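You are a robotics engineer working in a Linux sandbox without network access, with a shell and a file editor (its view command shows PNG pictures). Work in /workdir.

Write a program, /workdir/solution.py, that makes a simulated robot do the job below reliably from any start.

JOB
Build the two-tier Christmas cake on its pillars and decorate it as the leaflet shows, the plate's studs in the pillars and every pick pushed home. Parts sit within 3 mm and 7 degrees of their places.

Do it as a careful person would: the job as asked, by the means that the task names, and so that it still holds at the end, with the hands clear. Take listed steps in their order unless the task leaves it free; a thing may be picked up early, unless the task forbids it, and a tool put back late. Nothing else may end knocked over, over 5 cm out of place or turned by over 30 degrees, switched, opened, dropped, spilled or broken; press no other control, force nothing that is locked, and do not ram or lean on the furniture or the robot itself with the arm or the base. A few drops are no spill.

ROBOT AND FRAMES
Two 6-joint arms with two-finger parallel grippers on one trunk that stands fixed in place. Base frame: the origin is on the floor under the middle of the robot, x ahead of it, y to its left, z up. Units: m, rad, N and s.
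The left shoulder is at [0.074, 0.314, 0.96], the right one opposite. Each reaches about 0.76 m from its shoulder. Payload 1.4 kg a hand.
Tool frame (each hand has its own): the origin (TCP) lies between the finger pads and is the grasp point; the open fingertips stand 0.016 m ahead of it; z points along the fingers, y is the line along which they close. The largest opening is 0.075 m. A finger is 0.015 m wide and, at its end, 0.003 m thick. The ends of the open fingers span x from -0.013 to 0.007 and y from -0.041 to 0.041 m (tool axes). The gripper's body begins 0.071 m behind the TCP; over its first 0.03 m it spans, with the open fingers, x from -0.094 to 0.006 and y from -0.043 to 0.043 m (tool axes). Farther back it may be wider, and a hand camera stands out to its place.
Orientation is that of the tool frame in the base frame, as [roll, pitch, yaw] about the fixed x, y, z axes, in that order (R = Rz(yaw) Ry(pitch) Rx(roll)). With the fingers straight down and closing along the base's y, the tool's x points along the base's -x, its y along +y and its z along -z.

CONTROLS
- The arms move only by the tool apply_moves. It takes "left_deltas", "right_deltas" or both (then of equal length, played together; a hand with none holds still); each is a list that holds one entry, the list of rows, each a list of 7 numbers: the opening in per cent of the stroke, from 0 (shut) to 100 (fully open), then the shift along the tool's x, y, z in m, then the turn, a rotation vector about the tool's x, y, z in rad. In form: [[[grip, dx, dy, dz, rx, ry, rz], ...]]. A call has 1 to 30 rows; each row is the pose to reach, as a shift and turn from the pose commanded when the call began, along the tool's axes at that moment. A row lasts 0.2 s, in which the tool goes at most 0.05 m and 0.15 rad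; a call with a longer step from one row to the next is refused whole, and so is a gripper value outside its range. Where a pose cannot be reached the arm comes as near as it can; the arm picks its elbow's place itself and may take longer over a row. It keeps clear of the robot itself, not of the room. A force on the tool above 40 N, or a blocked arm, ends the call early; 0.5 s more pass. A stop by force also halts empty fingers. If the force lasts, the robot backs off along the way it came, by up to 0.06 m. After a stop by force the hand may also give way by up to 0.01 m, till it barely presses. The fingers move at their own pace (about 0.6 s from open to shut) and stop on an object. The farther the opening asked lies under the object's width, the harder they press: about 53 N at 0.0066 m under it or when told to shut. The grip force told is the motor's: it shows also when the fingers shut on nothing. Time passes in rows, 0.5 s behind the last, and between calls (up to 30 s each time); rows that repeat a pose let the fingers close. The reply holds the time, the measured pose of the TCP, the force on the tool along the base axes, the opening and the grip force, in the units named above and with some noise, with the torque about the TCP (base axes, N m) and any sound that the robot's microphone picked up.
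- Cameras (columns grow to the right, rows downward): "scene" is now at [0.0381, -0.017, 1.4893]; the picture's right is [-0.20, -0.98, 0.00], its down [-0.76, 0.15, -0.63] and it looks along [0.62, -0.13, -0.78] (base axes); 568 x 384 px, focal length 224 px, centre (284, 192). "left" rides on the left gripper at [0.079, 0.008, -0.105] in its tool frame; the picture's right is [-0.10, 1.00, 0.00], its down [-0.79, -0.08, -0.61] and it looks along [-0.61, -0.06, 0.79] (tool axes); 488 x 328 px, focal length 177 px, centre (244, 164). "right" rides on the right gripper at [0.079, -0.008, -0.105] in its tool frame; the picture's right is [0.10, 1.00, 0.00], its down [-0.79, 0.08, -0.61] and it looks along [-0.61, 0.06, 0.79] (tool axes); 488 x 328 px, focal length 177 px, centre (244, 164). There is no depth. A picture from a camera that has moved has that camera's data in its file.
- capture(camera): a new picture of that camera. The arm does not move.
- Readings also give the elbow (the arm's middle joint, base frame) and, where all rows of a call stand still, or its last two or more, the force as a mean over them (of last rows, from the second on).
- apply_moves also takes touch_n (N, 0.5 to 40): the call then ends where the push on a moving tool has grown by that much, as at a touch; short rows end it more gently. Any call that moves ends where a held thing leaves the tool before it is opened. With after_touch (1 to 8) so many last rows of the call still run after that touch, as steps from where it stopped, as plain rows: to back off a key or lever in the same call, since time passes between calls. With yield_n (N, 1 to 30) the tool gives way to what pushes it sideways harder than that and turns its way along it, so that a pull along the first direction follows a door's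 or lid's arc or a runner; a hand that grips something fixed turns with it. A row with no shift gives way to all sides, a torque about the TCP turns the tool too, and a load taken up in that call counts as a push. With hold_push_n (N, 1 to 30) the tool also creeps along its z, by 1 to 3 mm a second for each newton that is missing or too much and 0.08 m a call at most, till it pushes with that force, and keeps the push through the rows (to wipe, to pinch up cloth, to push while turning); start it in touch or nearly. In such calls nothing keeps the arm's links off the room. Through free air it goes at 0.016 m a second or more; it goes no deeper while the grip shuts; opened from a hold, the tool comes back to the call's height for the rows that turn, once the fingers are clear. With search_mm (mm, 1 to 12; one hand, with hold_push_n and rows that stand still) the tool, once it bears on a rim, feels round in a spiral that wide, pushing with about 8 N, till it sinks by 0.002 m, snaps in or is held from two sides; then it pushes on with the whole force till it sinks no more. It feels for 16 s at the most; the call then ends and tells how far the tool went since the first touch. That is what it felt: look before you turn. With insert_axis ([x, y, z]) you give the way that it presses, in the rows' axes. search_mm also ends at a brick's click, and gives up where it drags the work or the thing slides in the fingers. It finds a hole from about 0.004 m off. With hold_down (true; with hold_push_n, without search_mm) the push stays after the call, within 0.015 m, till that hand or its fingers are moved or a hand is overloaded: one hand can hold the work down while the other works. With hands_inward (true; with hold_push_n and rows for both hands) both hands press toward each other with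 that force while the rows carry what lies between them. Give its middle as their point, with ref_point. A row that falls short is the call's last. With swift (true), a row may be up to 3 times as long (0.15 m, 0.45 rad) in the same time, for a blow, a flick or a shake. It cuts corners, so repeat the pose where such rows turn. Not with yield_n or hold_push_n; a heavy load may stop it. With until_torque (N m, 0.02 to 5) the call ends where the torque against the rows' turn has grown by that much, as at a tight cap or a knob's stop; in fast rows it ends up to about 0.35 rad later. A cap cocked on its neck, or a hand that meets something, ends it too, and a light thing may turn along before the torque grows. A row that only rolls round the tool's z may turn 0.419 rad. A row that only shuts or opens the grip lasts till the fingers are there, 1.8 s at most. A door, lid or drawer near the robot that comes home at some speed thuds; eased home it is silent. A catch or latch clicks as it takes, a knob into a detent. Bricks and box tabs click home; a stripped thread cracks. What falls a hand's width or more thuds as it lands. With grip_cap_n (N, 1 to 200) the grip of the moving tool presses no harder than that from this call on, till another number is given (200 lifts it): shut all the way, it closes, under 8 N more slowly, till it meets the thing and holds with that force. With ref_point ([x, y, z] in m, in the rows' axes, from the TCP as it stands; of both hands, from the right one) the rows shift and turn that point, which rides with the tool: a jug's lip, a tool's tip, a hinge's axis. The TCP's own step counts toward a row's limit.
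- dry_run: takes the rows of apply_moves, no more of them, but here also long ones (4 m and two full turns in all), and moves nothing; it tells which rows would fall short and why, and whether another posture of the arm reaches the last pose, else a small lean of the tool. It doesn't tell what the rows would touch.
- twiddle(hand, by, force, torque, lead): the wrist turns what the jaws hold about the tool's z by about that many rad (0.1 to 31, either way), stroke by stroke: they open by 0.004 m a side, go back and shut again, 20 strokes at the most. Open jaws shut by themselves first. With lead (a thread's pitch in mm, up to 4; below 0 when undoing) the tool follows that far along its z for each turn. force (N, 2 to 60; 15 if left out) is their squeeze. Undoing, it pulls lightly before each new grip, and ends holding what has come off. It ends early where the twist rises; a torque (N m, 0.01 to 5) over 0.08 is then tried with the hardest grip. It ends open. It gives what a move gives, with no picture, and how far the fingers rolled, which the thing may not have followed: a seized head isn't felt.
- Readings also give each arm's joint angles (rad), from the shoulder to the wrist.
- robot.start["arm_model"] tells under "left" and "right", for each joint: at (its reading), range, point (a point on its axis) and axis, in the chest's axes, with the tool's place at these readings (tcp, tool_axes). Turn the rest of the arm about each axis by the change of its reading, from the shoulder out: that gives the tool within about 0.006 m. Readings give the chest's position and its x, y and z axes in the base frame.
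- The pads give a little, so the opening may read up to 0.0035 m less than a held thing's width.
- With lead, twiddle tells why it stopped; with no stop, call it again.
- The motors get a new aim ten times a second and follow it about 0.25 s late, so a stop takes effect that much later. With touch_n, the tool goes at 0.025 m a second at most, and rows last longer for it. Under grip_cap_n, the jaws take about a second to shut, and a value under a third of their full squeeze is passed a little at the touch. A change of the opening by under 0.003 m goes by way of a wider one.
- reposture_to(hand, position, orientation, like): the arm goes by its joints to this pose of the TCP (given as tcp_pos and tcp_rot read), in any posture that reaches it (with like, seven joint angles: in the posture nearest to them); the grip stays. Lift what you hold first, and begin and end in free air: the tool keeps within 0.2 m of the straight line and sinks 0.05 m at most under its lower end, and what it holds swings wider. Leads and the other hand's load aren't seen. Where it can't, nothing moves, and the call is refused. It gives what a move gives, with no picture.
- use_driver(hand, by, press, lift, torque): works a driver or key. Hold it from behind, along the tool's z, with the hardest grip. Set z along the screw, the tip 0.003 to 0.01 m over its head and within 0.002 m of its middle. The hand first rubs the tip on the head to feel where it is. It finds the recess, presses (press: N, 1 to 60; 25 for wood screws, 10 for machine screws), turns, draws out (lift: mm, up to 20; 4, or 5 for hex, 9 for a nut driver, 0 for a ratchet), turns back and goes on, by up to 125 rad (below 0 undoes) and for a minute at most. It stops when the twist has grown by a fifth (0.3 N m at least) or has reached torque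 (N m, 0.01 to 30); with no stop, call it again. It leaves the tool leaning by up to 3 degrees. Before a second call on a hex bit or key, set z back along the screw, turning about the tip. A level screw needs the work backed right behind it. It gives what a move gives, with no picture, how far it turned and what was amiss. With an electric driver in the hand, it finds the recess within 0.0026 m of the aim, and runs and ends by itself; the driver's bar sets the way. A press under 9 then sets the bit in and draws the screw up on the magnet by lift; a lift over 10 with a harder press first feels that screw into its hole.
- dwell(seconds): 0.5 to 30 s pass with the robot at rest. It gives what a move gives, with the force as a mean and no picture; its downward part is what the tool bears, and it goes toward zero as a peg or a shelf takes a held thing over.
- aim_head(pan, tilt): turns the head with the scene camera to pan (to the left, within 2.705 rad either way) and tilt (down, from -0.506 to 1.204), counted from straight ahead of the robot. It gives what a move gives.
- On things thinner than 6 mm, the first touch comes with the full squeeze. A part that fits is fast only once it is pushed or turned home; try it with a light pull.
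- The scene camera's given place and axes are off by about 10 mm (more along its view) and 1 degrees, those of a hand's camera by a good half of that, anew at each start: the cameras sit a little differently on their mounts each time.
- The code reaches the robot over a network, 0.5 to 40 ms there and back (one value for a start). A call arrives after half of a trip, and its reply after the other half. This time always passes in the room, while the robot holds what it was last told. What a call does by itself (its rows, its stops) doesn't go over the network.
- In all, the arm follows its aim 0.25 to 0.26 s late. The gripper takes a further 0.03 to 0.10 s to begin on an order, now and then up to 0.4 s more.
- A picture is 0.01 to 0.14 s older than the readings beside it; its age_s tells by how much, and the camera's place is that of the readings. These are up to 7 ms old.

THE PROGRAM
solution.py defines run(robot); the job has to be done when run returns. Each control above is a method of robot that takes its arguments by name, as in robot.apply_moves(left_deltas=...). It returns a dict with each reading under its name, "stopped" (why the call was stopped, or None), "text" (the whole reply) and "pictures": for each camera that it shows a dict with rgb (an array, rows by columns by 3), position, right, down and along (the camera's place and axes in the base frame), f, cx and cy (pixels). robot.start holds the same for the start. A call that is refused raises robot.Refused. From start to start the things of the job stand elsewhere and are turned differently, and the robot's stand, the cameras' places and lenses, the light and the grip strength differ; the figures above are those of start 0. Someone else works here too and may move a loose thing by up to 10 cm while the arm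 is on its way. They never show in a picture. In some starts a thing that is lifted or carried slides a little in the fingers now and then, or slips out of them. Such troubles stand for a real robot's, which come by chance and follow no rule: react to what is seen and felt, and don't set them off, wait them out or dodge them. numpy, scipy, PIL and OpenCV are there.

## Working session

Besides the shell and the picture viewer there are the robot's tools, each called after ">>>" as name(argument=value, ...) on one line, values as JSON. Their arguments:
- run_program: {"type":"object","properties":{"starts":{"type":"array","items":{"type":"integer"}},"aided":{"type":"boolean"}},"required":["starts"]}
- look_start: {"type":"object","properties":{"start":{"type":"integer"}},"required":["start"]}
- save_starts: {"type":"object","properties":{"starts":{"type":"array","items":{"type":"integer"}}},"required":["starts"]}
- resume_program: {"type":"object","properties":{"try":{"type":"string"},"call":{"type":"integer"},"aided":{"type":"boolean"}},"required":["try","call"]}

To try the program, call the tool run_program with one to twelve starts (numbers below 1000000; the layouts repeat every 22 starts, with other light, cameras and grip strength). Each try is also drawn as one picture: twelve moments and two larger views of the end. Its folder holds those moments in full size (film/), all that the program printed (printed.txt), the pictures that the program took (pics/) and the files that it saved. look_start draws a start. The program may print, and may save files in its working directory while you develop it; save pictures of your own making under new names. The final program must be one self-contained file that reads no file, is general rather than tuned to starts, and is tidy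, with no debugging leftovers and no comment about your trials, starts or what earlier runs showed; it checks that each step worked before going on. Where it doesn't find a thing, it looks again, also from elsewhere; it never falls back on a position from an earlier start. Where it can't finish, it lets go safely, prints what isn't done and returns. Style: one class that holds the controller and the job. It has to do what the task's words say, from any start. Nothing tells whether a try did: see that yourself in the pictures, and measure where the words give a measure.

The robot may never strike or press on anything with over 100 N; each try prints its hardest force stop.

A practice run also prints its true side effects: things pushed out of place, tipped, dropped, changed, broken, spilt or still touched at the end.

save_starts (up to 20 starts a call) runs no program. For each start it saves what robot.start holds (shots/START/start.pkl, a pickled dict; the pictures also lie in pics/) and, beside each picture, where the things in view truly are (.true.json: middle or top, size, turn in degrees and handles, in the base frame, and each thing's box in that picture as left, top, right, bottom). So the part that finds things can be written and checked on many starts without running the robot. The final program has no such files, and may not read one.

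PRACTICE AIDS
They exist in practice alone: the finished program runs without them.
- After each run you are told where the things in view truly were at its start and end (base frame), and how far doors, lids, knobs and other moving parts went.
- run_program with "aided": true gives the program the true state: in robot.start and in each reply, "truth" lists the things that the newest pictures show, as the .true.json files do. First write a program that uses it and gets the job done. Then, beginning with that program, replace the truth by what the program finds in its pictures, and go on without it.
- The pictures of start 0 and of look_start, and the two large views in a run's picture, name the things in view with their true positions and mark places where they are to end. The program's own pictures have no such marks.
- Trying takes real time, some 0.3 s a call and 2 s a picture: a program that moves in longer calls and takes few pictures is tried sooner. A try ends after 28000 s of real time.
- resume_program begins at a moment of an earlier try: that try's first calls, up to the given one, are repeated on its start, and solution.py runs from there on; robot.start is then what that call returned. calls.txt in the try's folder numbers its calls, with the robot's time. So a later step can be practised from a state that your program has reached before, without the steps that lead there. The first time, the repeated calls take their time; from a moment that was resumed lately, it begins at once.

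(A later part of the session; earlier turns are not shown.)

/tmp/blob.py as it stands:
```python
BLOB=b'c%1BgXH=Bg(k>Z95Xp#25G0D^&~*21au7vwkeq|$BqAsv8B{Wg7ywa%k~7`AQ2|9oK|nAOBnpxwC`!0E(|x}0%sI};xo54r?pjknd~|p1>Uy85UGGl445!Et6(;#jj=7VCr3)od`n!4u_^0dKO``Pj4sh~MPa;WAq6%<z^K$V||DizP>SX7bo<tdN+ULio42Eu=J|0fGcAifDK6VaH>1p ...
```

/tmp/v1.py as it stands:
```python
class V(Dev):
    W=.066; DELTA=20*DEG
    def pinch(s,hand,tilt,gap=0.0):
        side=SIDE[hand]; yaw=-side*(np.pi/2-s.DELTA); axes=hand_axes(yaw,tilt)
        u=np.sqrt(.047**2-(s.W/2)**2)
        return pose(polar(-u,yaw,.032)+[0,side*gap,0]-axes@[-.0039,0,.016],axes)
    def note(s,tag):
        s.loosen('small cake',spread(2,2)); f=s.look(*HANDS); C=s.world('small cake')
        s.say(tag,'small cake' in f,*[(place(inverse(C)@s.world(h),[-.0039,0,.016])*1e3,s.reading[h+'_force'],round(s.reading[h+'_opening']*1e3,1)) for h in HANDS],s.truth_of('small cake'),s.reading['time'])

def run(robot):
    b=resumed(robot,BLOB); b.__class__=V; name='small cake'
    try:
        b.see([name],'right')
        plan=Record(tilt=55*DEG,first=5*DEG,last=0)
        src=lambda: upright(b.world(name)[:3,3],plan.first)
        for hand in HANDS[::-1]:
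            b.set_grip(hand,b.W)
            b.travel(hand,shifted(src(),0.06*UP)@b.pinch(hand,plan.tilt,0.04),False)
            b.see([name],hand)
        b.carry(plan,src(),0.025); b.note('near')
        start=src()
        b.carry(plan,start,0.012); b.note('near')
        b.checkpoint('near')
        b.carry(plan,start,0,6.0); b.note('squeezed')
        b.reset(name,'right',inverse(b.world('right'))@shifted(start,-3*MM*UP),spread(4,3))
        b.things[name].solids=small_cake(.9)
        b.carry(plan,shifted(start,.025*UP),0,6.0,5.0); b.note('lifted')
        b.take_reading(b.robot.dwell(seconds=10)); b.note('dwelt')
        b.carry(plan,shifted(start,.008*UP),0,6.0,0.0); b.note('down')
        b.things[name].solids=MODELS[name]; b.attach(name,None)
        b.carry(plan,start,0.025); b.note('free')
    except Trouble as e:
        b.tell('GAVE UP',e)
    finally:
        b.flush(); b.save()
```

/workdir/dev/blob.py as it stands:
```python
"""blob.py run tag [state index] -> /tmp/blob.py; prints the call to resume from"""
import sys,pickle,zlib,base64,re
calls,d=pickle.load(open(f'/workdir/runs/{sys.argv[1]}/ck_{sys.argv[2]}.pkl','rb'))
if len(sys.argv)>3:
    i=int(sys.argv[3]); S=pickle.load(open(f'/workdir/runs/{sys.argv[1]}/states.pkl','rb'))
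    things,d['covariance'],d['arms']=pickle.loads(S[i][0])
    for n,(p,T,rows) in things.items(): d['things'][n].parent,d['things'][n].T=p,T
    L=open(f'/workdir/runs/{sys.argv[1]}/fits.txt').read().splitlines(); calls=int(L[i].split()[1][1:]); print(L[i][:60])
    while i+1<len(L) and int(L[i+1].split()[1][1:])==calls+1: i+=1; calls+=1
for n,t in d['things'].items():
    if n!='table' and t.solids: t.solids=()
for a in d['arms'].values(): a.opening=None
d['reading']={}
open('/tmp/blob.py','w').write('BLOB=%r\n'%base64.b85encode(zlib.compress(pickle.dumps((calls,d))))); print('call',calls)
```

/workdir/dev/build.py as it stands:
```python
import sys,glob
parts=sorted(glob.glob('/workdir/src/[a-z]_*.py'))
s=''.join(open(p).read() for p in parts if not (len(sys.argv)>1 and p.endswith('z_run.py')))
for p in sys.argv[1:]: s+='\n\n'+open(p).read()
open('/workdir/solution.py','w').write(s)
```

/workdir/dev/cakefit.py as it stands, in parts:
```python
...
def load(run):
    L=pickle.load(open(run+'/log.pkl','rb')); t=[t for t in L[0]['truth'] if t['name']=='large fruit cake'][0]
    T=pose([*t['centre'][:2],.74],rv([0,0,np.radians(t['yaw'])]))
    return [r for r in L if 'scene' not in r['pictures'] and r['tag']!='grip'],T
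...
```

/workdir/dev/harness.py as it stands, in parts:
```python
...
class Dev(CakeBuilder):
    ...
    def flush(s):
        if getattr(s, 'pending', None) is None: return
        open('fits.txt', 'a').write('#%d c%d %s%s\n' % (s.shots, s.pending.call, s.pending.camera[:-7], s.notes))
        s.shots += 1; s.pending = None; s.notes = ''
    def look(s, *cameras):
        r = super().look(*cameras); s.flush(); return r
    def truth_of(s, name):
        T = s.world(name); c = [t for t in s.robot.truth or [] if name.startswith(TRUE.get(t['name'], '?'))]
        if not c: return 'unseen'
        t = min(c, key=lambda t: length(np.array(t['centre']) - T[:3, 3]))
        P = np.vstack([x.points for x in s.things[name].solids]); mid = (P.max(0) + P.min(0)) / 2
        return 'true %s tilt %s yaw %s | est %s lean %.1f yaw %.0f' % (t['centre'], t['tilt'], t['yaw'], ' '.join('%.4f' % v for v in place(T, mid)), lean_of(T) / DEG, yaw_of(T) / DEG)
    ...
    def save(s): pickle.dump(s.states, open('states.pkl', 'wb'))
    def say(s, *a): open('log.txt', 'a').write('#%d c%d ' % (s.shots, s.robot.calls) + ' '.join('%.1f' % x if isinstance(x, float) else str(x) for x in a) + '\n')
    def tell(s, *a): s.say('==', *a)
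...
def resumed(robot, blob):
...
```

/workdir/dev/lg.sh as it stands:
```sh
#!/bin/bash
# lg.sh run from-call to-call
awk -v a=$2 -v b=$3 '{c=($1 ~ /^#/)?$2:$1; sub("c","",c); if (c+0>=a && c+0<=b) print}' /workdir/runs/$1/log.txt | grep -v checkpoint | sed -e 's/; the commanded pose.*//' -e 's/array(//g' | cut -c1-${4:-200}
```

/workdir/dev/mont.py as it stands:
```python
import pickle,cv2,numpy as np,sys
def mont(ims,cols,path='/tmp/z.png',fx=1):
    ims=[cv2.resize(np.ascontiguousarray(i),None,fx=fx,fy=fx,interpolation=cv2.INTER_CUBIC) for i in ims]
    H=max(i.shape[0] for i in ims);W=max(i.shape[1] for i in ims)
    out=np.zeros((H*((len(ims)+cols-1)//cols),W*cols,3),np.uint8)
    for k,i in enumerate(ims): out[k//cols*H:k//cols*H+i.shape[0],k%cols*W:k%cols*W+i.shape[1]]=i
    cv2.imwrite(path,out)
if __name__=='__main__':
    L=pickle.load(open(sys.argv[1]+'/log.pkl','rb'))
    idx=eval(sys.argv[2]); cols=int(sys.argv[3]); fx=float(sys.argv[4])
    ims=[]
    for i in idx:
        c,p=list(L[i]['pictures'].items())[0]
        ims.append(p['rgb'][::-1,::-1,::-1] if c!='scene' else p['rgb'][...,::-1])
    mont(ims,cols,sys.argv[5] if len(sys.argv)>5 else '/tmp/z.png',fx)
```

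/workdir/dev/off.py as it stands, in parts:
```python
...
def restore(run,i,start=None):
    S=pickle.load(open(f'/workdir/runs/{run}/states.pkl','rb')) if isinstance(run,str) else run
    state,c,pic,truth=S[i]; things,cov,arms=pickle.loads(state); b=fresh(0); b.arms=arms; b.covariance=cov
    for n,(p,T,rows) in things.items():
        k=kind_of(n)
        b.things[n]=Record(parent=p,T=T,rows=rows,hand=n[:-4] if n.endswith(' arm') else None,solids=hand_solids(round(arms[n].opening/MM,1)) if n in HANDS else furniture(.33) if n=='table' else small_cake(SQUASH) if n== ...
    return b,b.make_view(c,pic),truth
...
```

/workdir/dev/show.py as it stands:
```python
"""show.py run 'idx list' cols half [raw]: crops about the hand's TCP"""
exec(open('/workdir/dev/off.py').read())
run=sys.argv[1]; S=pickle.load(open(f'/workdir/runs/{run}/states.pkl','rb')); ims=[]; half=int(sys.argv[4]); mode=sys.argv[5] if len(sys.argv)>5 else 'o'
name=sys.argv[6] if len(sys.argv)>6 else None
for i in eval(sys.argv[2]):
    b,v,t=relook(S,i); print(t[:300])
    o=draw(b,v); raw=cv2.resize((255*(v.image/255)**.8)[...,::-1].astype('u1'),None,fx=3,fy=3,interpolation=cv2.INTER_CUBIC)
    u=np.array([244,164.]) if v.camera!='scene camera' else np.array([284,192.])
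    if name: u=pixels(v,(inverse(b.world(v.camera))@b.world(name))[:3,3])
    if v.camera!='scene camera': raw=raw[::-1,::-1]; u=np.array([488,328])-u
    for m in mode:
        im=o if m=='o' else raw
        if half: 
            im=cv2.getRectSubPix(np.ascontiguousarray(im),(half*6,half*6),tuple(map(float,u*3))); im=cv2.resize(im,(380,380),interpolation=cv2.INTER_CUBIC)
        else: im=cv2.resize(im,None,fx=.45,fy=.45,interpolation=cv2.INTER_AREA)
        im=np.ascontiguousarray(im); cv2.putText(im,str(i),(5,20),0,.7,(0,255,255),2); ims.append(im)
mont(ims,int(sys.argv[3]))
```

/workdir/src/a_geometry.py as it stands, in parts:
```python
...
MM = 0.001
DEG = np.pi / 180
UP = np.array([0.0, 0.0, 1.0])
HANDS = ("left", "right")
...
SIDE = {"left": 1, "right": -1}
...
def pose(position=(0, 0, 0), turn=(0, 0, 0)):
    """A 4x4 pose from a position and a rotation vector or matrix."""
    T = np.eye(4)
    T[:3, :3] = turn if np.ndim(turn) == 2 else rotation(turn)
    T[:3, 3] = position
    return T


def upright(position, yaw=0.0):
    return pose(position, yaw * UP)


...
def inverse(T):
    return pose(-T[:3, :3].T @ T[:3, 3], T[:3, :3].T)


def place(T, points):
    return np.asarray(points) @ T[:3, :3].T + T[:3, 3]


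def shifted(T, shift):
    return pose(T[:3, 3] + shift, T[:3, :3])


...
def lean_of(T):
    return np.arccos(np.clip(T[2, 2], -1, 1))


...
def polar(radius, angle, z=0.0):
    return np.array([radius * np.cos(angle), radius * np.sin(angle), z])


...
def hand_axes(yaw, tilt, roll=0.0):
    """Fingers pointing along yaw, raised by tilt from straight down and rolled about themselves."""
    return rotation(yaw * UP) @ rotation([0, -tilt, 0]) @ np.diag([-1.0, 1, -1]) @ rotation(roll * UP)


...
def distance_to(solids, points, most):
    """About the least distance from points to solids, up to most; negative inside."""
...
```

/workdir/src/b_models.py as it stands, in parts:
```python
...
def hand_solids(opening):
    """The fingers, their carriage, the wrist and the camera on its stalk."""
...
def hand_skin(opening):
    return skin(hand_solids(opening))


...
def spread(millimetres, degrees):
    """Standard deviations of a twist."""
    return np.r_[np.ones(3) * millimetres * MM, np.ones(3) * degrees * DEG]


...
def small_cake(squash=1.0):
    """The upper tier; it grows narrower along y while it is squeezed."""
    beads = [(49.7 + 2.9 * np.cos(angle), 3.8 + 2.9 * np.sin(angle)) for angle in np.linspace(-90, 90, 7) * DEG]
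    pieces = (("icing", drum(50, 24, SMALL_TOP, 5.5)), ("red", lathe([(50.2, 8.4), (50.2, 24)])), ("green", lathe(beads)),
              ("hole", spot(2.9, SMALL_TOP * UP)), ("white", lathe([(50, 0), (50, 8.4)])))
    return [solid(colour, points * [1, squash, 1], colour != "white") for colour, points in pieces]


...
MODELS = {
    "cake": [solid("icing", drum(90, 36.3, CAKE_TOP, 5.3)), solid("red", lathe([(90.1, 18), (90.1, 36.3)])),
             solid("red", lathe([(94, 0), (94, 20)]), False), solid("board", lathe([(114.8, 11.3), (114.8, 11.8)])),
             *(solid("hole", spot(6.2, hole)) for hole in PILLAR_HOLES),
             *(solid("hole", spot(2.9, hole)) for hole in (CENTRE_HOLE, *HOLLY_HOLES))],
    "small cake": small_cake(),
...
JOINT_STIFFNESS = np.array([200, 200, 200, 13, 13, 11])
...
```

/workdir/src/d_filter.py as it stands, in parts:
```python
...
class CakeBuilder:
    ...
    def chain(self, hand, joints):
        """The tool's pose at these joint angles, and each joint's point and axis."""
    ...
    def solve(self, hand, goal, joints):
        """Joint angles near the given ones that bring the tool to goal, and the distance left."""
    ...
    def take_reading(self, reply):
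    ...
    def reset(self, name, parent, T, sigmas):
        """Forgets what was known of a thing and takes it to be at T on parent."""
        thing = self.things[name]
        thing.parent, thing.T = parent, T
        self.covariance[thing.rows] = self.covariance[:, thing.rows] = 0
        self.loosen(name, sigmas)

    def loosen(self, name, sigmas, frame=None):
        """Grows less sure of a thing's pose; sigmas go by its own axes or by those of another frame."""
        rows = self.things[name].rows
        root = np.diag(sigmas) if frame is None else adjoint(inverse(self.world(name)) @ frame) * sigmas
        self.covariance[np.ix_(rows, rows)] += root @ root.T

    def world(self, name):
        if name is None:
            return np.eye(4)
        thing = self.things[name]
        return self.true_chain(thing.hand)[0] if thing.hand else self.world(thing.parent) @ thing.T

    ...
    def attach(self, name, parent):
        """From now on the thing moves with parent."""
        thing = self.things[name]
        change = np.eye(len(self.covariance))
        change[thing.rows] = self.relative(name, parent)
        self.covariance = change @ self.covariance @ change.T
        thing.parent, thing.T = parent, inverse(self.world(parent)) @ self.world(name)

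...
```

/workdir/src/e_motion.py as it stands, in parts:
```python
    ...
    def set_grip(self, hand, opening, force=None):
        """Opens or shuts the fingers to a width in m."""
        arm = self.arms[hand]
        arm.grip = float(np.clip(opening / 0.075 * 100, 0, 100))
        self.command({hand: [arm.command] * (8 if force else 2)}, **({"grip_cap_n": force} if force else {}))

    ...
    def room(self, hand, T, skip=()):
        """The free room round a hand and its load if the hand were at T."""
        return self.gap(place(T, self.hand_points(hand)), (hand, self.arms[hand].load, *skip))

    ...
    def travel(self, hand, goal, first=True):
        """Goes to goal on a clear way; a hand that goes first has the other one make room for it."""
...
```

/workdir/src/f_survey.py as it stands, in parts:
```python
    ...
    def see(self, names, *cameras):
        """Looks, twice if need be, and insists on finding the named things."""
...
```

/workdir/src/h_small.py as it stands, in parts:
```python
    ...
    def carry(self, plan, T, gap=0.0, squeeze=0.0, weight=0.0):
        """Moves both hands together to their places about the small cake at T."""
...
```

View /tmp/z.png

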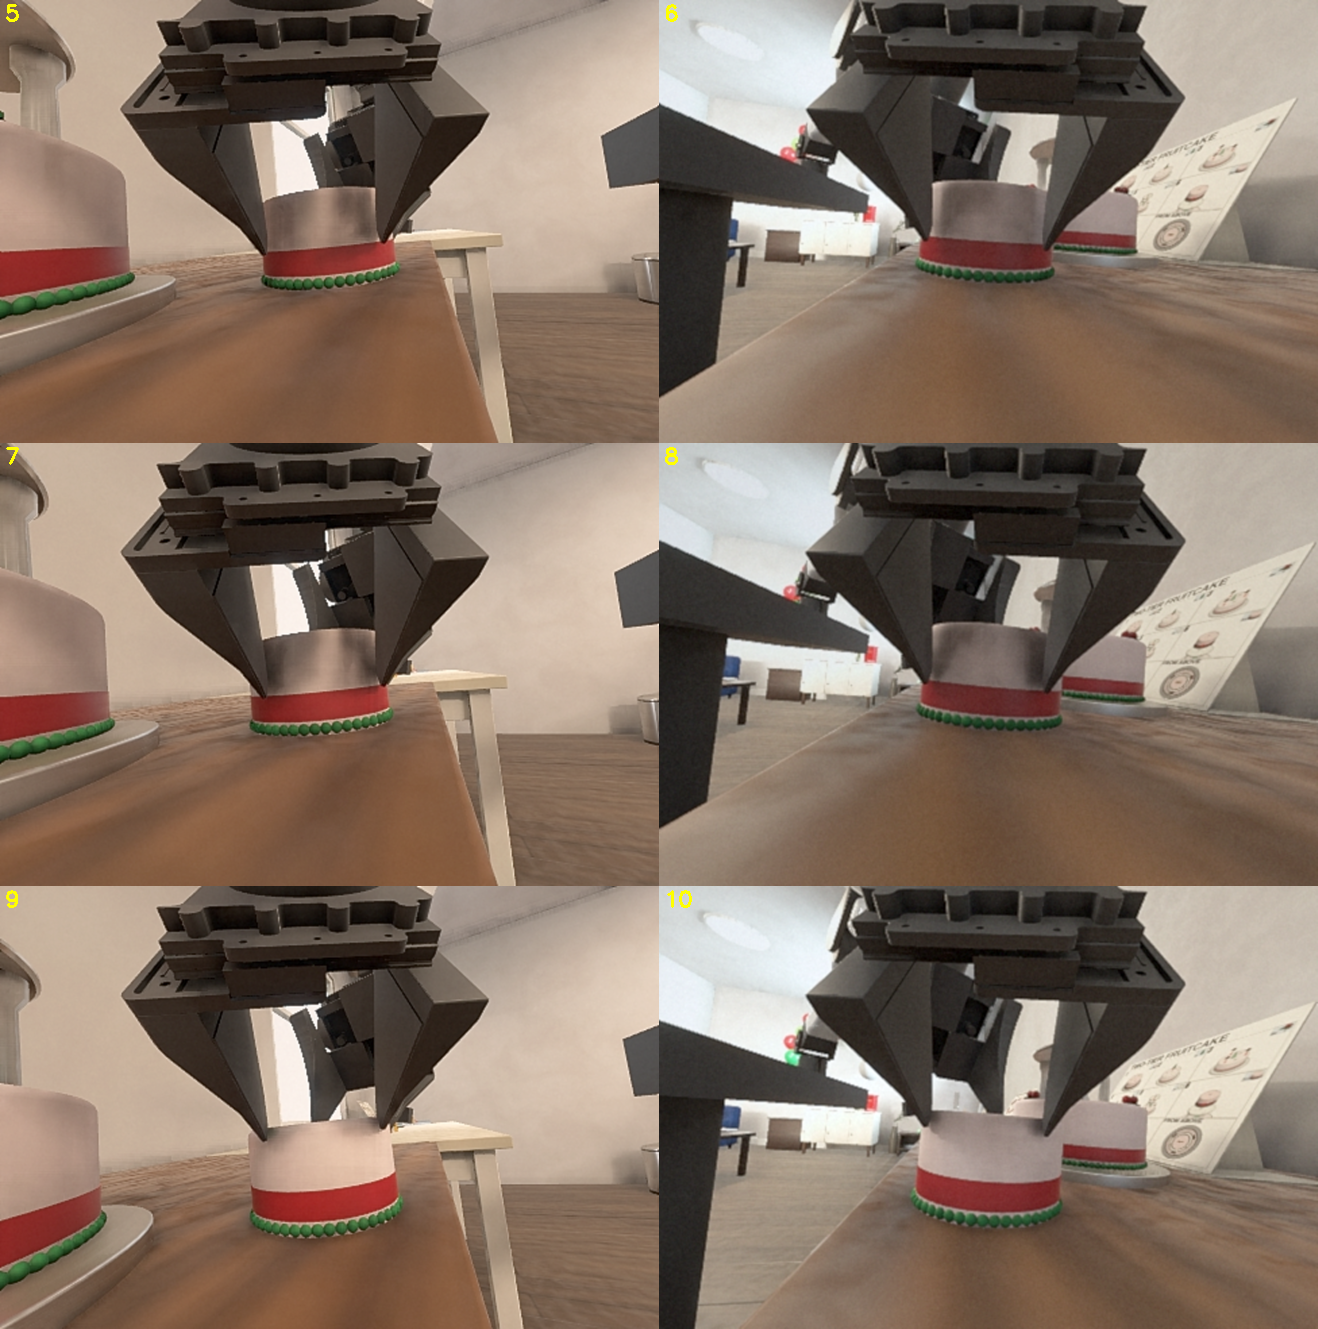

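```bash
cd /workdir; cat > /tmp/a.py <<'E'
exec(open('/workdir/dev/off.py').read())
S=pickle.load(open('runs/033_start17/states.pkl','rb'))
for i in (3,5,7,9,11,13):
    b,v,t=restore(S,i); L,R=b.world('left'),b.world('right')
    P=place(inverse(R)@L,hand_skin(66)); d=np.array([min((p@s.planes[:,:3].T+s.planes[:,3]).max() for s in hand_solids(66)) for p in P]); k=d.argmin()
    print(i,'apart %.1f'%(d[k]*1e3),'left pt',hand_skin(66)[k]*1e3,'in right',P[k]*1e3,'tilts',180-lean_of(L)/DEG,180-lean_of(R)/DEG,'room',b.room('left',L,('small cake','right'))*1e3)
E
python3 /tmp/a.py; ls runs/033_start17/film; python3 - <<'E'
import cv2,glob
fs=sorted(glob.glob('/workdir/runs/033_start17/film/*'))
print([ (f[-12:],cv2.imread(f).shape) for f in fs[-4:]])
E
```

```text
3 apart 57.3 left pt [-92.0 -59.0 -48.0] in right [-136.3 82.4 9.3] tilts 55.242017336957446 55.08415502927693 room 18.840960405489238
5 apart 37.5 left pt [-92.0 -59.0 -48.0] in right [-122.6 74.6 -10.5] tilts 55.67279870668237 55.06093500520964 room 18.11141091258641
7 apart 15.8 left pt [-92.0 -59.0 -48.0] in right [-107.8 65.3 -35.0] tilts 55.527068761025305 55.253897110587616 room 20.433420728145933
9 apart 16.1 left pt [-92.0 -59.0 -48.0] in right [-108.1 65.0 -36.6] tilts 56.97970704093075 55.89115952338565 room 40.0
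11 apart 14.6 left pt [-92.0 -59.0 -48.0] in right [-106.6 65.0 -35.4] tilts 57.68329298374594 56.695944604149574 room 40.0
13 apart 8.6 left pt [-3.9 -34.5 16.1] in right [-21.1 35.4 10.1] tilts 61.591758380028395 59.317105616914944 room 34.745469798548996
00_0s.png
01_50s.png
02_77s.png
03_114s.png
04_151s.png
05_222s.png
06_282s.png
07_389s.png
08_488s.png
09_669s.png
10_790s.png
11_889s.png
[('/08_488s.png', (400, 640, 3)), ('/09_669s.png', (400, 640, 3)), ('/10_790s.png', (400, 640, 3)), ('/11_889s.png', (400, 640, 3))]
```

View /workdir/runs/033_start17/film.png

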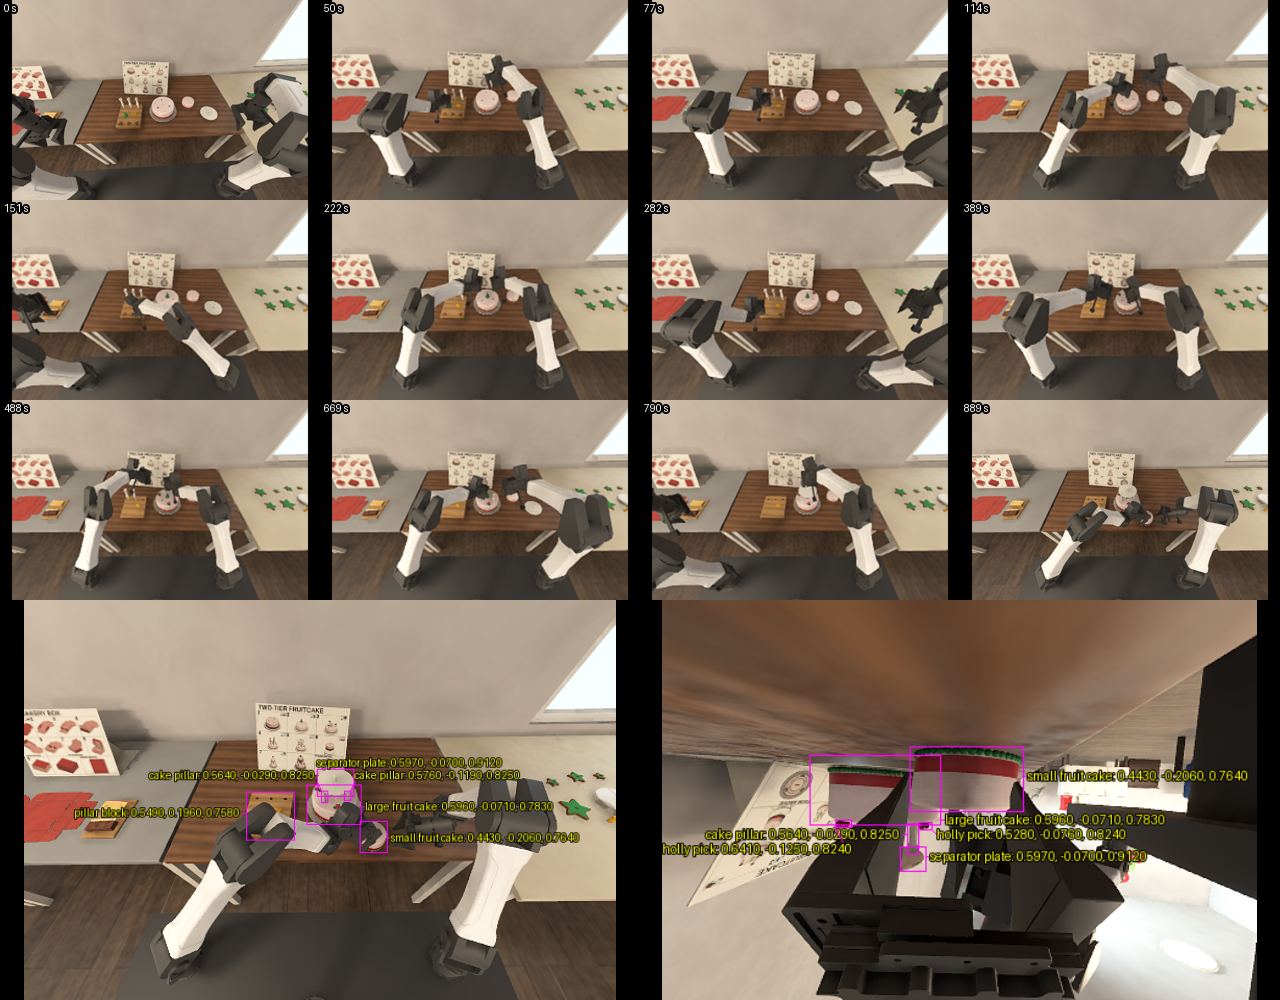

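```bash
cd /workdir; sed -i 's/W=.066; DELTA=20\*DEG/W=.056; DELTA=10*DEG/; s/tilt=55\*DEG,first=5\*DEG/tilt=57*DEG,first=0*DEG/; s/polar(-u,yaw,.032)/polar(-u,yaw,.034)/' /tmp/v1.py; python3 dev/build.py dev/harness.py /tmp/blob.py /tmp/v1.py
```

```text
(no output)
```

>>> resume_program(try="032_start17", call=618, aided=true)

```text
start 17: the program ran to its end; ended at 886 s after 29 calls; force stops 0; side effects: none; picture: runs/034_start17/film.png
truly, at the start (base frame, m): large fruit cake middle [0.596, -0.071, 0.783], turned -83.0 degrees; cake pillar middle [0.622, 0.253, 0.817], turned -92.0 degrees; holly pick middle [0.474, 0.254, 0.773], turned -92.0 degrees; cake pillar middle [0.619, 0.193, 0.817], turned -92.0 degrees; holly pick middle [0.471, 0.196, 0.773], turned -52.0 degrees; cake pillar middle [0.617, 0.133, 0.817], turned -92.0 degrees; holly pick middle [0.467, 0.137, 0.773], turned -12.0 degrees; sugar fir tree middle [0.538, 0.226, 0.792], turned -92.0 degrees; separator plate middle [0.542, -0.444, 0.763], turned -88.0 degrees; small fruit cake middle [0.647, -0.292, 0.77], turned -81.0 degrees; snowflake topper middle [0.536, 0.156, 0.789], turned -92.0 degrees
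truly, at the end (base frame, m): large fruit cake middle [0.596, -0.071, 0.783], turned -83.0 degrees; cake pillar middle [0.576, -0.119, 0.825], turned -128.0 degrees; cake pillar middle [0.564, -0.029, 0.825], turned -112.0 degrees; holly pick middle [0.641, -0.125, 0.824], turned -73.0 degrees; cake pillar middle [0.647, -0.064, 0.825], turned -107.0 degrees; holly pick middle [0.528, -0.076, 0.824], turned -2.0 degrees; separator plate middle [0.597, -0.07, 0.912], turned -83.0 degrees; small fruit cake middle [0.443, -0.22, 0.77], turned -75.0 degrees; pillar block middle [0.549, 0.196, 0.758], turned -92.0 degrees
```

```bash
cd /workdir; dev/lg.sh 034_start17 0 2000 280; cut -c1-200 runs/034_start17/fits.txt | grep -o "^#[0-9]* c[0-9]* [a-z]*\|smallcake[^ ]*" | tr '\n' ' '; sed -i 's/033_start17/034_start17/; s/(66)/(56)/g' /tmp/a.py; python3 /tmp/a.py
```

```text
#3 c627 carry [437.8 -232.4 740.2] 0.0 0.0 ([-3.2, 1.0, -2.3]), [-1.9, 0.8, 1.6]) ([0.4, 0.2, 0.2]), [-1.5, 1.1, 0.7])
#5 c629 near True ([-4.3, 62.5, 33.0]), [-1.9, 0.8, 1.6], 56.2) ([-5.0, -64.0, 34.1]), [-1.5, 1.1, 0.7], 56.0) true [0.44, -0.226, 0.77] tilt 0 yaw -83.0 | est 0.4382 -0.2318 0.7715 lean 0.3 yaw -0 857.7
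#5 c630 carry [438.1 -231.8 741.4] 0.0 0.0 ([0.8, 0.9, -1.3]), [-0.5, 0.7, 0.2]) ([1.9, -1.1, 2.1]), [1.8, -1.2, -0.5])
#7 c632 near True ([-6.0, 50.1, 34.0]), [-0.5, 0.7, 0.2], 56.2) ([-8.1, -48.8, 32.3]), [1.8, -1.2, -0.5], 56.0) true [0.44, -0.226, 0.77] tilt 0 yaw -83.0 | est 0.4379 -0.2321 0.7716 lean 0.3 yaw 0 861.0
#7 c633 carry [438.1 -231.8 741.4] 0 6.0 ([1.2, 3.7, -5.3]), [-2.2, 8.4, 2.2]) ([0.9, -3.7, -0.9]), [1.4, -6.5, 0.8])
#9 c635 squeezed True ([-8.2, 40.8, 37.3]), [-2.2, 8.4, 2.2], 56.2) ([-8.8, -31.6, 35.3]), [1.4, -6.5, 0.8], 56.0) true [0.442, -0.225, 0.77] tilt 0 yaw -79.0 | est 0.4401 -0.2360 0.7719 lean 0.5 yaw 1 864.1
#9 c636 carry [438.1 -231.8 766.4] 0 6.0 ([-1.3, 6.2, -8.4]), [0.5, 5.4, -2.3]) ([1.2, -3.3, -1.0]), [1.3, -7.3, -2.4])
#11 c638 lifted True ([-8.1, 26.3, 60.3]), [0.5, 5.4, -2.3], 56.2) ([-9.8, -37.9, 38.8]), [1.3, -7.3, -2.4], 56.2) true [0.442, -0.227, 0.781] tilt 13 yaw -80.0 | est 0.4403 -0.2319 0.7832 lean 15.6 yaw 1 867.5
#13 c641 dwelt True ([-7.7, 22.5, 62.1]), [0.5, 5.0, -1.0], 56.2) ([-7.9, -38.6, 39.1]), [1.8, -6.1, -1.5], 56.0) true [0.442, -0.227, 0.782] tilt 14 yaw -80.0 | est 0.4402 -0.2313 0.7834 lean 15.7 yaw -1 878.5
#13 c642 carry [438.1 -231.8 749.4] 0 6.0 ([-3.4, 14.8, -20.9]), [-2.2, 8.0, 5.7]) ([0.3, 1.4, 3.5]), [0.5, -7.0, -3.1])
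#15 c644 down False ([-4.8, 13.1, 81.9]), [-2.2, 8.0, 5.7], 56.2) ([-7.9, -38.6, 39.1]), [0.5, -7.0, -3.1], 56.2) true [0.443, -0.227, 0.769] tilt 3 yaw -81.0 | est 0.4420 -0.2374 0.7604 lean 17.9 yaw -1 881.8
#15 c645 carry [438.1 -231.8 741.4] 0.0 0.0 ([2.1, 2.1, -1.8]), [-1.1, 0.3, -0.2]) ([1.5, -5.0, -1.9]), [-2.2, 1.6, 0.9])
#17 c647 free True ([-18.7, 57.0, 34.1]), [-1.1, 0.3, -0.2], 56.2) ([-7.5, -60.7, 37.9]), [-2.2, 1.6, 0.9], 56.0) true [0.443, -0.22, 0.77] tilt 0 yaw -75.0 | est 0.4411 -0.2303 0.7712 lean 0.6 yaw -3 885.6
#0 c619 right smallcake:238/0.88/1.3 #1 c622 right smallcake:194/0.93/1.5 #2 c626 left smallcake:194/0.75/1.1 #3 c628 left smallcake:156/0.96/0.2 #4 c629 right smallcake:154/0.93/1.1 #5 c631 left smallcake:171/0.90/0.6 #6 c632 right smallcake:170/0.92/1.2 #7 c634 left smallcake:193/0.91/2.2 #8 c635 right smallcake:199/0.84/7.7! smallcake:199/0.85/7.7! #9 c637 left smallcake:228/0.77/5.4 #10 c638 right smallcake:159/0.85/2.7 #11 c640 left smallcake:233/0.80/1.3 #12 c641 right smallcake:161/0.80/1.8 #13 c643 left smallcake:148/0.32/1.5! smallcake:148/0.32/1.5! #14 c644 right smallcake:147/0.34/2.9! smallcake:147/0.34/2.8! #15 c646 left smallcake:155/0.71/2.8 #16 c647 right smallcake:173/0.86/5.3 3 apart 96.8 left pt [-92.0 -54.0 -48.0] in right [-156.5 71.7 48.8] tilts 57.43686309880282 57.204787588305095 room 13.730936777790271
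5 apart 73.7 left pt [-92.0 -54.0 -48.0] in right [-143.1 68.8 25.7] tilts 57.4973440301231 57.10518449842654 room 14.363626678309727
7 apart 50.2 left pt [-92.0 -54.0 -48.0] in right [-128.7 65.2 2.2] tilts 57.91594983842528 57.7805768710205 room 17.46072498536235
9 apart 48.1 left pt [-92.0 -54.0 -48.0] in right [-129.9 64.5 0.1] tilts 58.75643131538901 57.50396858046349 room 40.0
11 apart 48.3 left pt [-92.0 -54.0 -48.0] in right [-128.7 66.1 0.3] tilts 58.6068423827451 57.348308338172274 room 40.0
13 apart 50.2 left pt [-82.5 -46.1 -48.0] in right [-142.2 58.8 -1.6] tilts 61.72340330768722 55.63251299777235 room 30.602323518054718
```

```bash
cd /workdir; cat > /tmp/v1.py <<'E'
class V(Dev):
    W=.066; DELTA=10*DEG
    def pinch(s,hand,tilt,gap=0.0):
        side=SIDE[hand]; yaw=-side*(np.pi/2-s.DELTA); axes=hand_axes(yaw,tilt)
        u=np.sqrt(.047**2-(s.W/2)**2)
        return pose(polar(-u,yaw,.030)+[0,side*gap,0]-axes@[-.0039,0,.016],axes)
    def note(s,tag):
        s.loosen('small cake',spread(2,2)); f=s.look(*HANDS); C=s.world('small cake')
        s.say(tag,'small cake' in f,*[(place(inverse(C)@s.world(h),[-.0039,0,.016])*1e3,s.reading[h+'_force'],round(s.reading[h+'_opening']*1e3,1)) for h in HANDS],s.truth_of('small cake'),s.reading['time'])

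def run(robot):
    b=resumed(robot,BLOB); b.__class__=V; name='small cake'
    try:
        b.see([name],'right')
        plan=Record(tilt=56*DEG,first=0*DEG,last=0)
        src=lambda: upright(b.world(name)[:3,3],plan.first)
        for hand in HANDS[::-1]:
            b.set_grip(hand,b.W)
            b.travel(hand,shifted(src(),0.06*UP)@b.pinch(hand,plan.tilt,0.04),False)
            b.see([name],hand)
        b.carry(plan,src(),0.025); b.note('near')
        start=src()
        b.carry(plan,start,0.012)
        b.carry(plan,start,0,3.0); b.things[name].solids=small_cake(.95); b.note('squeezed')
        b.carry(plan,start,0,6.0); b.things[name].solids=small_cake(.9); b.note('squeezed')
        b.carry(plan,start,0,9.0); b.things[name].solids=small_cake(.87); b.note('squeezed')
        b.reset(name,'right',inverse(b.world('right'))@shifted(start,-3*MM*UP),spread(4,3))
        b.carry(plan,shifted(start,.008*UP),0,9.0,5.0); b.note('lifted')
        b.carry(plan,shifted(start,.025*UP),0,9.0,5.0); b.note('lifted')
        b.take_reading(b.robot.dwell(seconds=10)); b.note('dwelt')
        b.carry(plan,shifted(start,.008*UP),0,9.0,0.0); b.note('down')
        b.things[name].solids=MODELS[name]; b.attach(name,None)
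        b.carry(plan,shifted(start,.008*UP),0.03); b.note('free')
    except Trouble as e:
        b.tell('GAVE UP',e)
    finally:
        b.flush(); b.save()
E
python3 dev/build.py dev/harness.py /tmp/blob.py /tmp/v1.py
```

```text
(no output)
```

>>> resume_program(try="032_start17", call=618, aided=true)

```text
start 17: the program ran to its end; ended at 895 s after 36 calls; force stops 0; side effects: none; picture: runs/035_start17/film.png
truly, at the start (base frame, m): large fruit cake middle [0.596, -0.071, 0.783], turned -83.0 degrees; cake pillar middle [0.622, 0.253, 0.817], turned -92.0 degrees; holly pick middle [0.474, 0.254, 0.773], turned -92.0 degrees; cake pillar middle [0.619, 0.193, 0.817], turned -92.0 degrees; holly pick middle [0.471, 0.196, 0.773], turned -52.0 degrees; cake pillar middle [0.617, 0.133, 0.817], turned -92.0 degrees; holly pick middle [0.467, 0.137, 0.773], turned -12.0 degrees; sugar fir tree middle [0.538, 0.226, 0.792], turned -92.0 degrees; separator plate middle [0.542, -0.444, 0.763], turned -88.0 degrees; small fruit cake middle [0.647, -0.292, 0.77], turned -81.0 degrees; snowflake topper middle [0.536, 0.156, 0.789], turned -92.0 degrees
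truly, at the end (base frame, m): large fruit cake middle [0.596, -0.071, 0.783], turned -83.0 degrees; cake pillar middle [0.576, -0.119, 0.825], turned -128.0 degrees; cake pillar middle [0.564, -0.029, 0.825], turned -112.0 degrees; holly pick middle [0.641, -0.125, 0.824], turned -73.0 degrees; cake pillar middle [0.647, -0.064, 0.825], turned -107.0 degrees; holly pick middle [0.528, -0.076, 0.824], turned -2.0 degrees; separator plate middle [0.597, -0.07, 0.912], turned -83.0 degrees; small fruit cake middle [0.442, -0.226, 0.77], turned -90.0 degrees; pillar block middle [0.549, 0.196, 0.758], turned -92.0 degrees
```

```bash
cd /workdir; dev/lg.sh 035_start17 0 2000 280; cut -c1-200 runs/035_start17/fits.txt | grep -o "^#[0-9]* c[0-9]* [a-z]*\|smallcake[^ ]*" | tr '\n' ' '
```

```text
#3 c627 carry [437.9 -232.5 740.2] 0.0 0.0 ([-2.3, -0.1, -1.1]), [-1.4, 1.5, 1.7]) ([0.5, 0.3, 0.3]), [-2.0, -0.6, -0.2])
#5 c629 near True ([-3.5, 60.5, 27.5]), [-1.4, 1.5, 1.7], 66.1) ([-3.9, -59.8, 30.1]), [-2.0, -0.6, -0.2], 65.9) true [0.44, -0.226, 0.77] tilt 0 yaw -83.0 | est 0.4380 -0.2325 0.7713 lean 0.2 yaw -0 857.3
#5 c630 carry [437.9 -232.5 741.2] 0.0 0.0 ([0.5, 1.8, -2.4]), [-1.7, 2.4, 1.1]) ([-0.0, -1.2, 2.1]), [-0.5, -0.2, -0.7])
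#5 c631 carry [437.9 -232.5 741.2] 0 3.0 ([0.6, 0.1, -1.2]), [-2.1, 7.3, 1.9]) ([0.9, -0.0, 0.9]), [0.6, -4.8, -0.7])
#7 c633 squeezed True ([-7.6, 36.0, 28.4]), [-2.1, 7.3, 1.9], 66.2) ([-6.5, -35.8, 29.3]), [0.6, -4.8, -0.7], 66.2) true [0.441, -0.225, 0.77] tilt 0 yaw -81.0 | est 0.4391 -0.2322 0.7714 lean 0.4 yaw -1 863.4
#7 c634 carry [437.9 -232.5 741.2] 0 6.0 ([3.3, 1.9, -1.6]), [-3.6, 10.3, 2.5]) ([-2.6, -1.3, 0.0]), [2.5, -9.0, -0.3])
#9 c636 squeezed True ([-8.8, 33.4, 28.9]), [-3.6, 10.3, 2.5], 66.6) ([-4.4, -35.4, 29.9]), [2.5, -9.0, -0.3], 66.2) true [0.442, -0.224, 0.77] tilt 0 yaw -78.0 | est 0.4403 -0.2304 0.7718 lean 0.5 yaw -1 866.6
#9 c637 carry [437.9 -232.5 741.2] 0 9.0 ([2.4, 4.4, -3.1]), [-1.8, 9.7, 0.0]) ([2.5, -3.2, -0.2]), [-1.2, -8.2, 0.2])
#11 c639 squeezed True ([-9.8, 30.9, 31.0]), [-1.8, 9.7, 0.0], 66.6) ([-6.4, -32.3, 30.8]), [-1.2, -8.2, 0.2], 66.4) true [0.44, -0.226, 0.77] tilt 0 yaw -86.0 | est 0.4379 -0.2319 0.7711 lean 0.2 yaw -2 869.8
#11 c640 carry [437.9 -232.5 749.2] 0 9.0 ([-0.4, 6.2, -5.9]), [3.5, 5.5, -4.0]) ([3.3, -4.1, 0.0]), [0.0, -8.8, -1.8])
#13 c642 lifted True ([-9.2, 32.9, 35.4]), [3.5, 5.5, -4.0], 66.6) ([-12.2, -23.9, 33.6]), [0.0, -8.8, -1.8], 66.4) true [0.44, -0.227, 0.772] tilt 2 yaw -90.0 | est 0.4412 -0.2378 0.7774 lean 3.4 yaw -1 872.9
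#13 c643 carry [437.9 -232.5 766.2] 0 9.0 ([0.7, 7.7, -8.3]), [1.6, 7.4, -1.6]) ([1.8, -5.1, -2.0]), [0.8, -8.9, -1.0])
#15 c645 lifted True ([-7.9, 34.6, 50.7]), [1.6, 7.4, -1.6], 67.3) ([-11.8, -18.2, 45.4]), [0.8, -8.9, -1.0], 66.2) true [0.44, -0.225, 0.775] tilt 6 yaw -89.0 | est 0.4426 -0.2404 0.7860 lean 7.5 yaw 0 876.5
#17 c648 dwelt True ([-8.2, 35.8, 50.6]), [-0.5, 7.4, -2.0], 67.1) ([-11.3, -16.8, 46.2]), [1.7, -7.7, -0.3], 66.1) true [0.44, -0.226, 0.775] tilt 7 yaw -88.0 | est 0.4426 -0.2414 0.7865 lean 8.4 yaw 0 887.6
#17 c649 carry [437.9 -232.5 749.2] 0 9.0 ([0.3, 11.7, -17.0]), [-3.9, 18.0, 11.8]) ([1.2, -11.3, -13.5]), [-1.9, -15.8, 14.6])
#19 c651 down False ([-13.1, 26.6, 38.6]), [-3.9, 18.0, 11.8], 66.1) ([-11.3, -16.8, 46.2]), [-1.9, -15.8, 14.6], 66.1) true [0.442, -0.226, 0.77] tilt 1 yaw -90.0 | est 0.4454 -0.2358 0.7847 lean 12.3 yaw -1 891.1
#19 c652 carry [437.9 -232.5 749.2] 0.0 0.0 ([1.3, 2.7, 1.9]), [1.9, -1.5, -0.9]) ([5.5, -5.8, 1.0]), [0.1, -0.9, 0.2])
#21 c654 free True ([-20.8, 62.8, 31.8]), [1.9, -1.5, -0.9], 66.1) ([-5.3, -59.1, 38.7]), [0.1, -0.9, 0.2], 65.9) true [0.442, -0.226, 0.77] tilt 0 yaw -90.0 | est 0.4417 -0.2323 0.7725 lean 1.5 yaw -8 894.9
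#0 c619 right smallcake:238/0.88/1.3 #1 c622 right smallcake:195/0.91/1.5 #2 c626 left smallcake:197/0.73/1.2 #3 c628 left smallcake:164/0.96/0.4 #4 c629 right smallcake:156/0.95/0.7 #5 c632 left smallcake:175/0.91/0.9 #6 c633 right smallcake:178/0.84/2.2 #7 c635 left smallcake:176/0.85/1.0 #8 c636 right smallcake:176/0.88/3.7 #9 c638 left smallcake:185/0.94/1.8 #10 c639 right smallcake:184/0.88/4.8 #11 c641 left smallcake:192/0.85/2.2 #12 c642 right smallcake:194/0.82/7.2! smallcake:194/0.82/7.2! #13 c644 left smallcake:208/0.79/5.8 #14 c645 right smallcake:191/0.79/8.4! smallcake:191/0.79/8.4! #15 c647 left smallcake:208/0.79/0.6 #16 c648 right smallcake:227/0.78/9.3! smallcake:214/0.78/9.0! #17 c650 left smallcake:213/0.73/8.5! smallcake:213/0.73/8.5! #18 c651 right smallcake:226/0.45/4.6! smallcake:226/0.47/5.5! #19 c653 left smallcake:157/0.90/2.7 #20 c654 right smallcake:186/0.65/6.9! smallcake:186/0.65/6.9 
```

```bash
cd /workdir; python3 dev/show.py 035_start17 '[5,6,9,10,15,16,17,18]' 4 75 r 'small cake' >/dev/null
```

```text
(no output)
```

View /tmp/z.png

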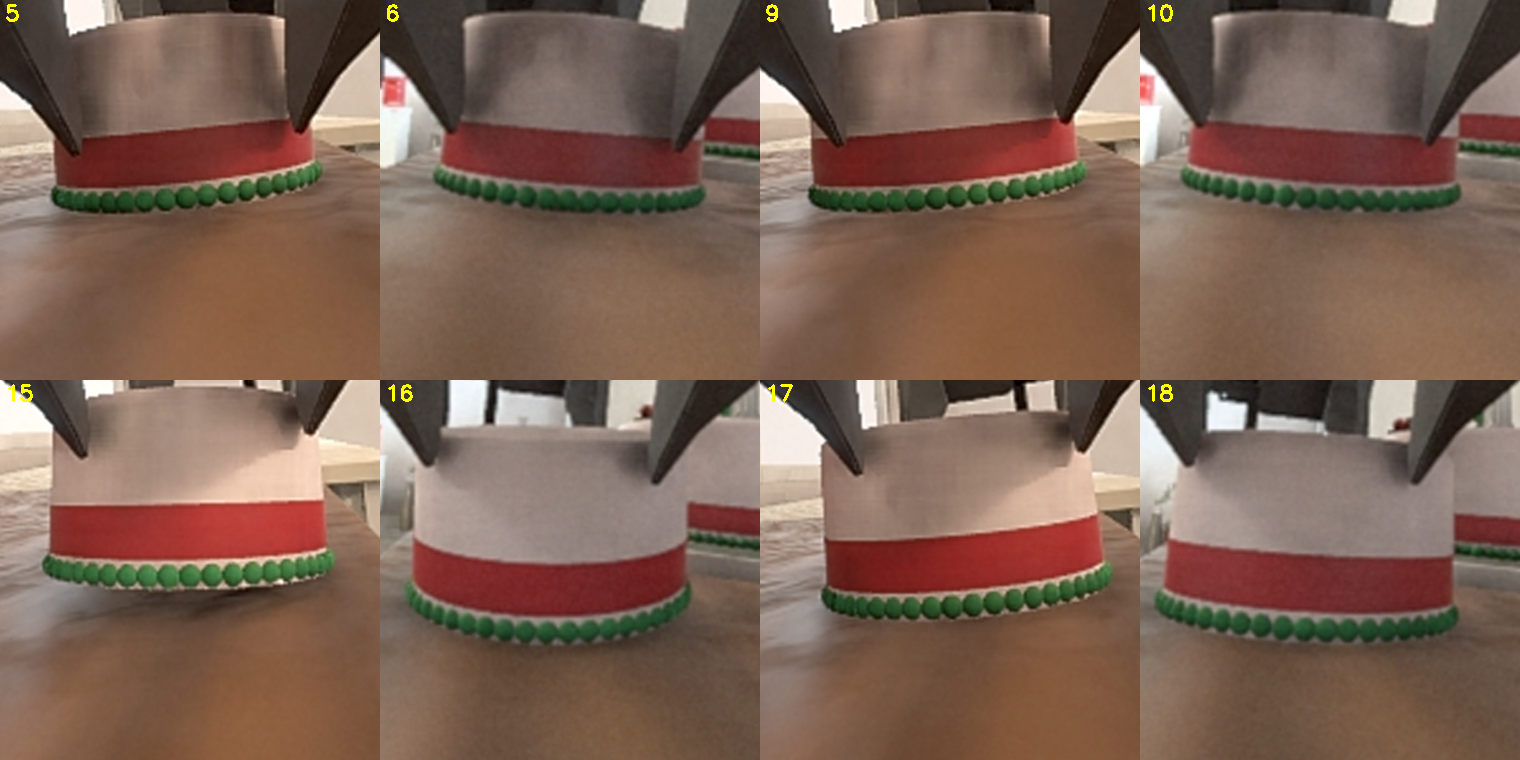

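```bash
cd /workdir; cat > /tmp/a.py <<'E'
exec(open('/workdir/dev/off.py').read())
def wrench(b,h):
    a=b.arms[h]; lead=b.solve(h,a.command,a.joints)[0]-a.joints-a.bias
    T,P,A=b.chain(h,a.joints); J=np.c_[np.cross(A,T[:3,3]-P),A]
    return np.linalg.solve(J,lead*JOINT_STIFFNESS)
np.set_printoptions(formatter={'float': lambda x: '%.2f' % x})
for run,idx in (('035_start17',range(3,21,2)),('034_start17',range(5,15,2)),('033_start17',range(5,13,2)),('032_start17',(178,180,182,184,186,188))):
  S=pickle.load(open(f'runs/{run}/states.pkl','rb'))
  for i in idx:
    b,v,t=restore(S,i); L,R=b.world('left'),b.world('right'); o=round(b.arms['left'].opening*1e3)
    print(run[:3],i,'apart %.0f'%(1e3*distance_to(hand_solids(o),place(inverse(R)@L,hand_skin(o)),.1)),wrench(b,'left'),wrench(b,'right'),'%.1f %.1f'%(180-lean_of(L)/DEG,180-lean_of(R)/DEG))
E
python3 /tmp/a.py
```

```text
035 3 apart 85 [3.13 -4.01 -1.17 0.46 0.42 -0.20] [-0.63 2.70 -1.39 -0.30 -0.33 -0.66] 56.1 56.1
035 5 apart 43 [5.96 -9.84 -2.52 1.02 0.87 -0.58] [-15.38 16.22 3.97 -2.81 -3.51 -5.08] 56.0 56.0
035 7 apart 39 [4.16 -10.12 -3.06 0.19 0.33 -0.32] [-4.81 7.70 2.05 -0.57 -0.89 -1.20] 56.1 56.2
035 9 apart 38 [-4.02 -3.20 -1.74 -1.44 -0.91 0.41] [-2.45 8.60 0.85 -0.21 -0.49 -0.72] 56.3 56.3
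035 11 apart 36 [-10.80 5.62 4.18 -2.21 -1.70 0.94] [-12.83 14.51 5.55 -1.67 -2.64 -3.53] 56.9 56.5
035 13 apart 35 [1.05 -6.09 2.82 0.12 0.16 -0.41] [-3.87 7.26 3.40 -0.26 -0.73 -0.84] 57.7 57.1
035 15 apart 33 [2.56 -7.42 1.86 0.21 0.31 -0.58] [-4.64 9.13 2.67 -0.51 -0.95 -1.22] 58.3 57.2
035 17 apart 30 [-1.36 -9.36 -6.84 -0.53 -0.71 0.57] [-3.27 17.12 -6.82 -1.63 -1.18 -2.50] 59.7 61.3
035 19 apart 92 [0.22 -0.90 1.62 0.48 0.03 -0.03] [-1.72 1.36 0.31 -0.42 -0.31 -0.41] 56.5 57.0
034 5 apart 74 [7.33 -7.98 -1.46 1.50 1.16 -0.74] [-2.07 3.15 1.52 -0.75 -0.56 -1.00] 57.5 57.1
034 7 apart 50 [6.82 -11.67 -3.01 0.95 0.90 -0.73] [-5.47 9.20 1.09 -0.94 -1.24 -1.91] 57.9 57.8
034 9 apart 48 [2.56 -7.76 2.59 0.93 0.40 -0.40] [2.58 0.30 2.99 0.70 0.72 1.34] 58.8 57.5
034 11 apart 48 [0.99 -5.61 1.61 0.39 0.11 -0.24] [3.74 -0.47 2.33 0.91 0.93 1.64] 58.6 57.3
034 13 apart 50 [6.26 -9.24 -3.12 1.07 0.76 -0.73] [5.41 -0.89 -1.66 1.61 1.20 1.99] 61.7 55.6
033 5 apart 38 [4.38 -6.51 -1.27 1.14 0.73 -0.08] [-4.44 5.28 2.27 -1.07 -1.10 -1.68] 55.7 55.1
033 7 apart 16 [-0.08 -2.82 -1.60 -0.67 -0.26 -0.13] [2.27 1.23 1.35 0.47 0.70 0.81] 55.5 55.3
033 9 apart 16 [-2.81 1.72 3.46 -0.81 -0.34 -0.27] [-5.40 5.15 4.21 -0.36 -0.73 -0.91] 57.0 55.9
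033 11 apart 15 [-1.53 1.10 2.55 -0.62 -0.12 -0.39] [-5.71 5.80 2.59 -0.49 -0.90 -1.22] 57.7 56.7
032 178 apart 24 [2.30 -6.02 3.34 0.54 0.88 0.03] [-0.56 2.27 4.91 0.21 0.42 0.29] 54.2 53.4
032 180 apart 21 [-10.79 6.22 -6.88 -2.32 -3.46 -1.50] [-5.75 1.13 -1.80 0.87 -1.51 0.13] 53.9 53.7
032 182 apart 28 [41.93 -33.51 22.10 5.74 11.34 2.44] [-21.61 -7.04 -6.68 2.67 -5.34 0.48] 52.6 53.0
032 184 apart 29 [-3.72 1.78 -0.70 -1.27 -1.27 -0.90] [-5.11 0.41 -0.14 0.73 -1.49 0.19] 52.9 52.5
032 186 apart 30 [37.11 -29.23 17.43 4.93 9.50 1.94] [-15.74 -3.95 -4.58 1.87 -3.97 0.21] 53.1 53.4
032 188 apart 25 [-27.88 19.18 -11.91 -4.47 -7.28 -2.14] [-6.06 -0.42 -0.45 0.45 -0.99 0.19] 54.7 55.5
```

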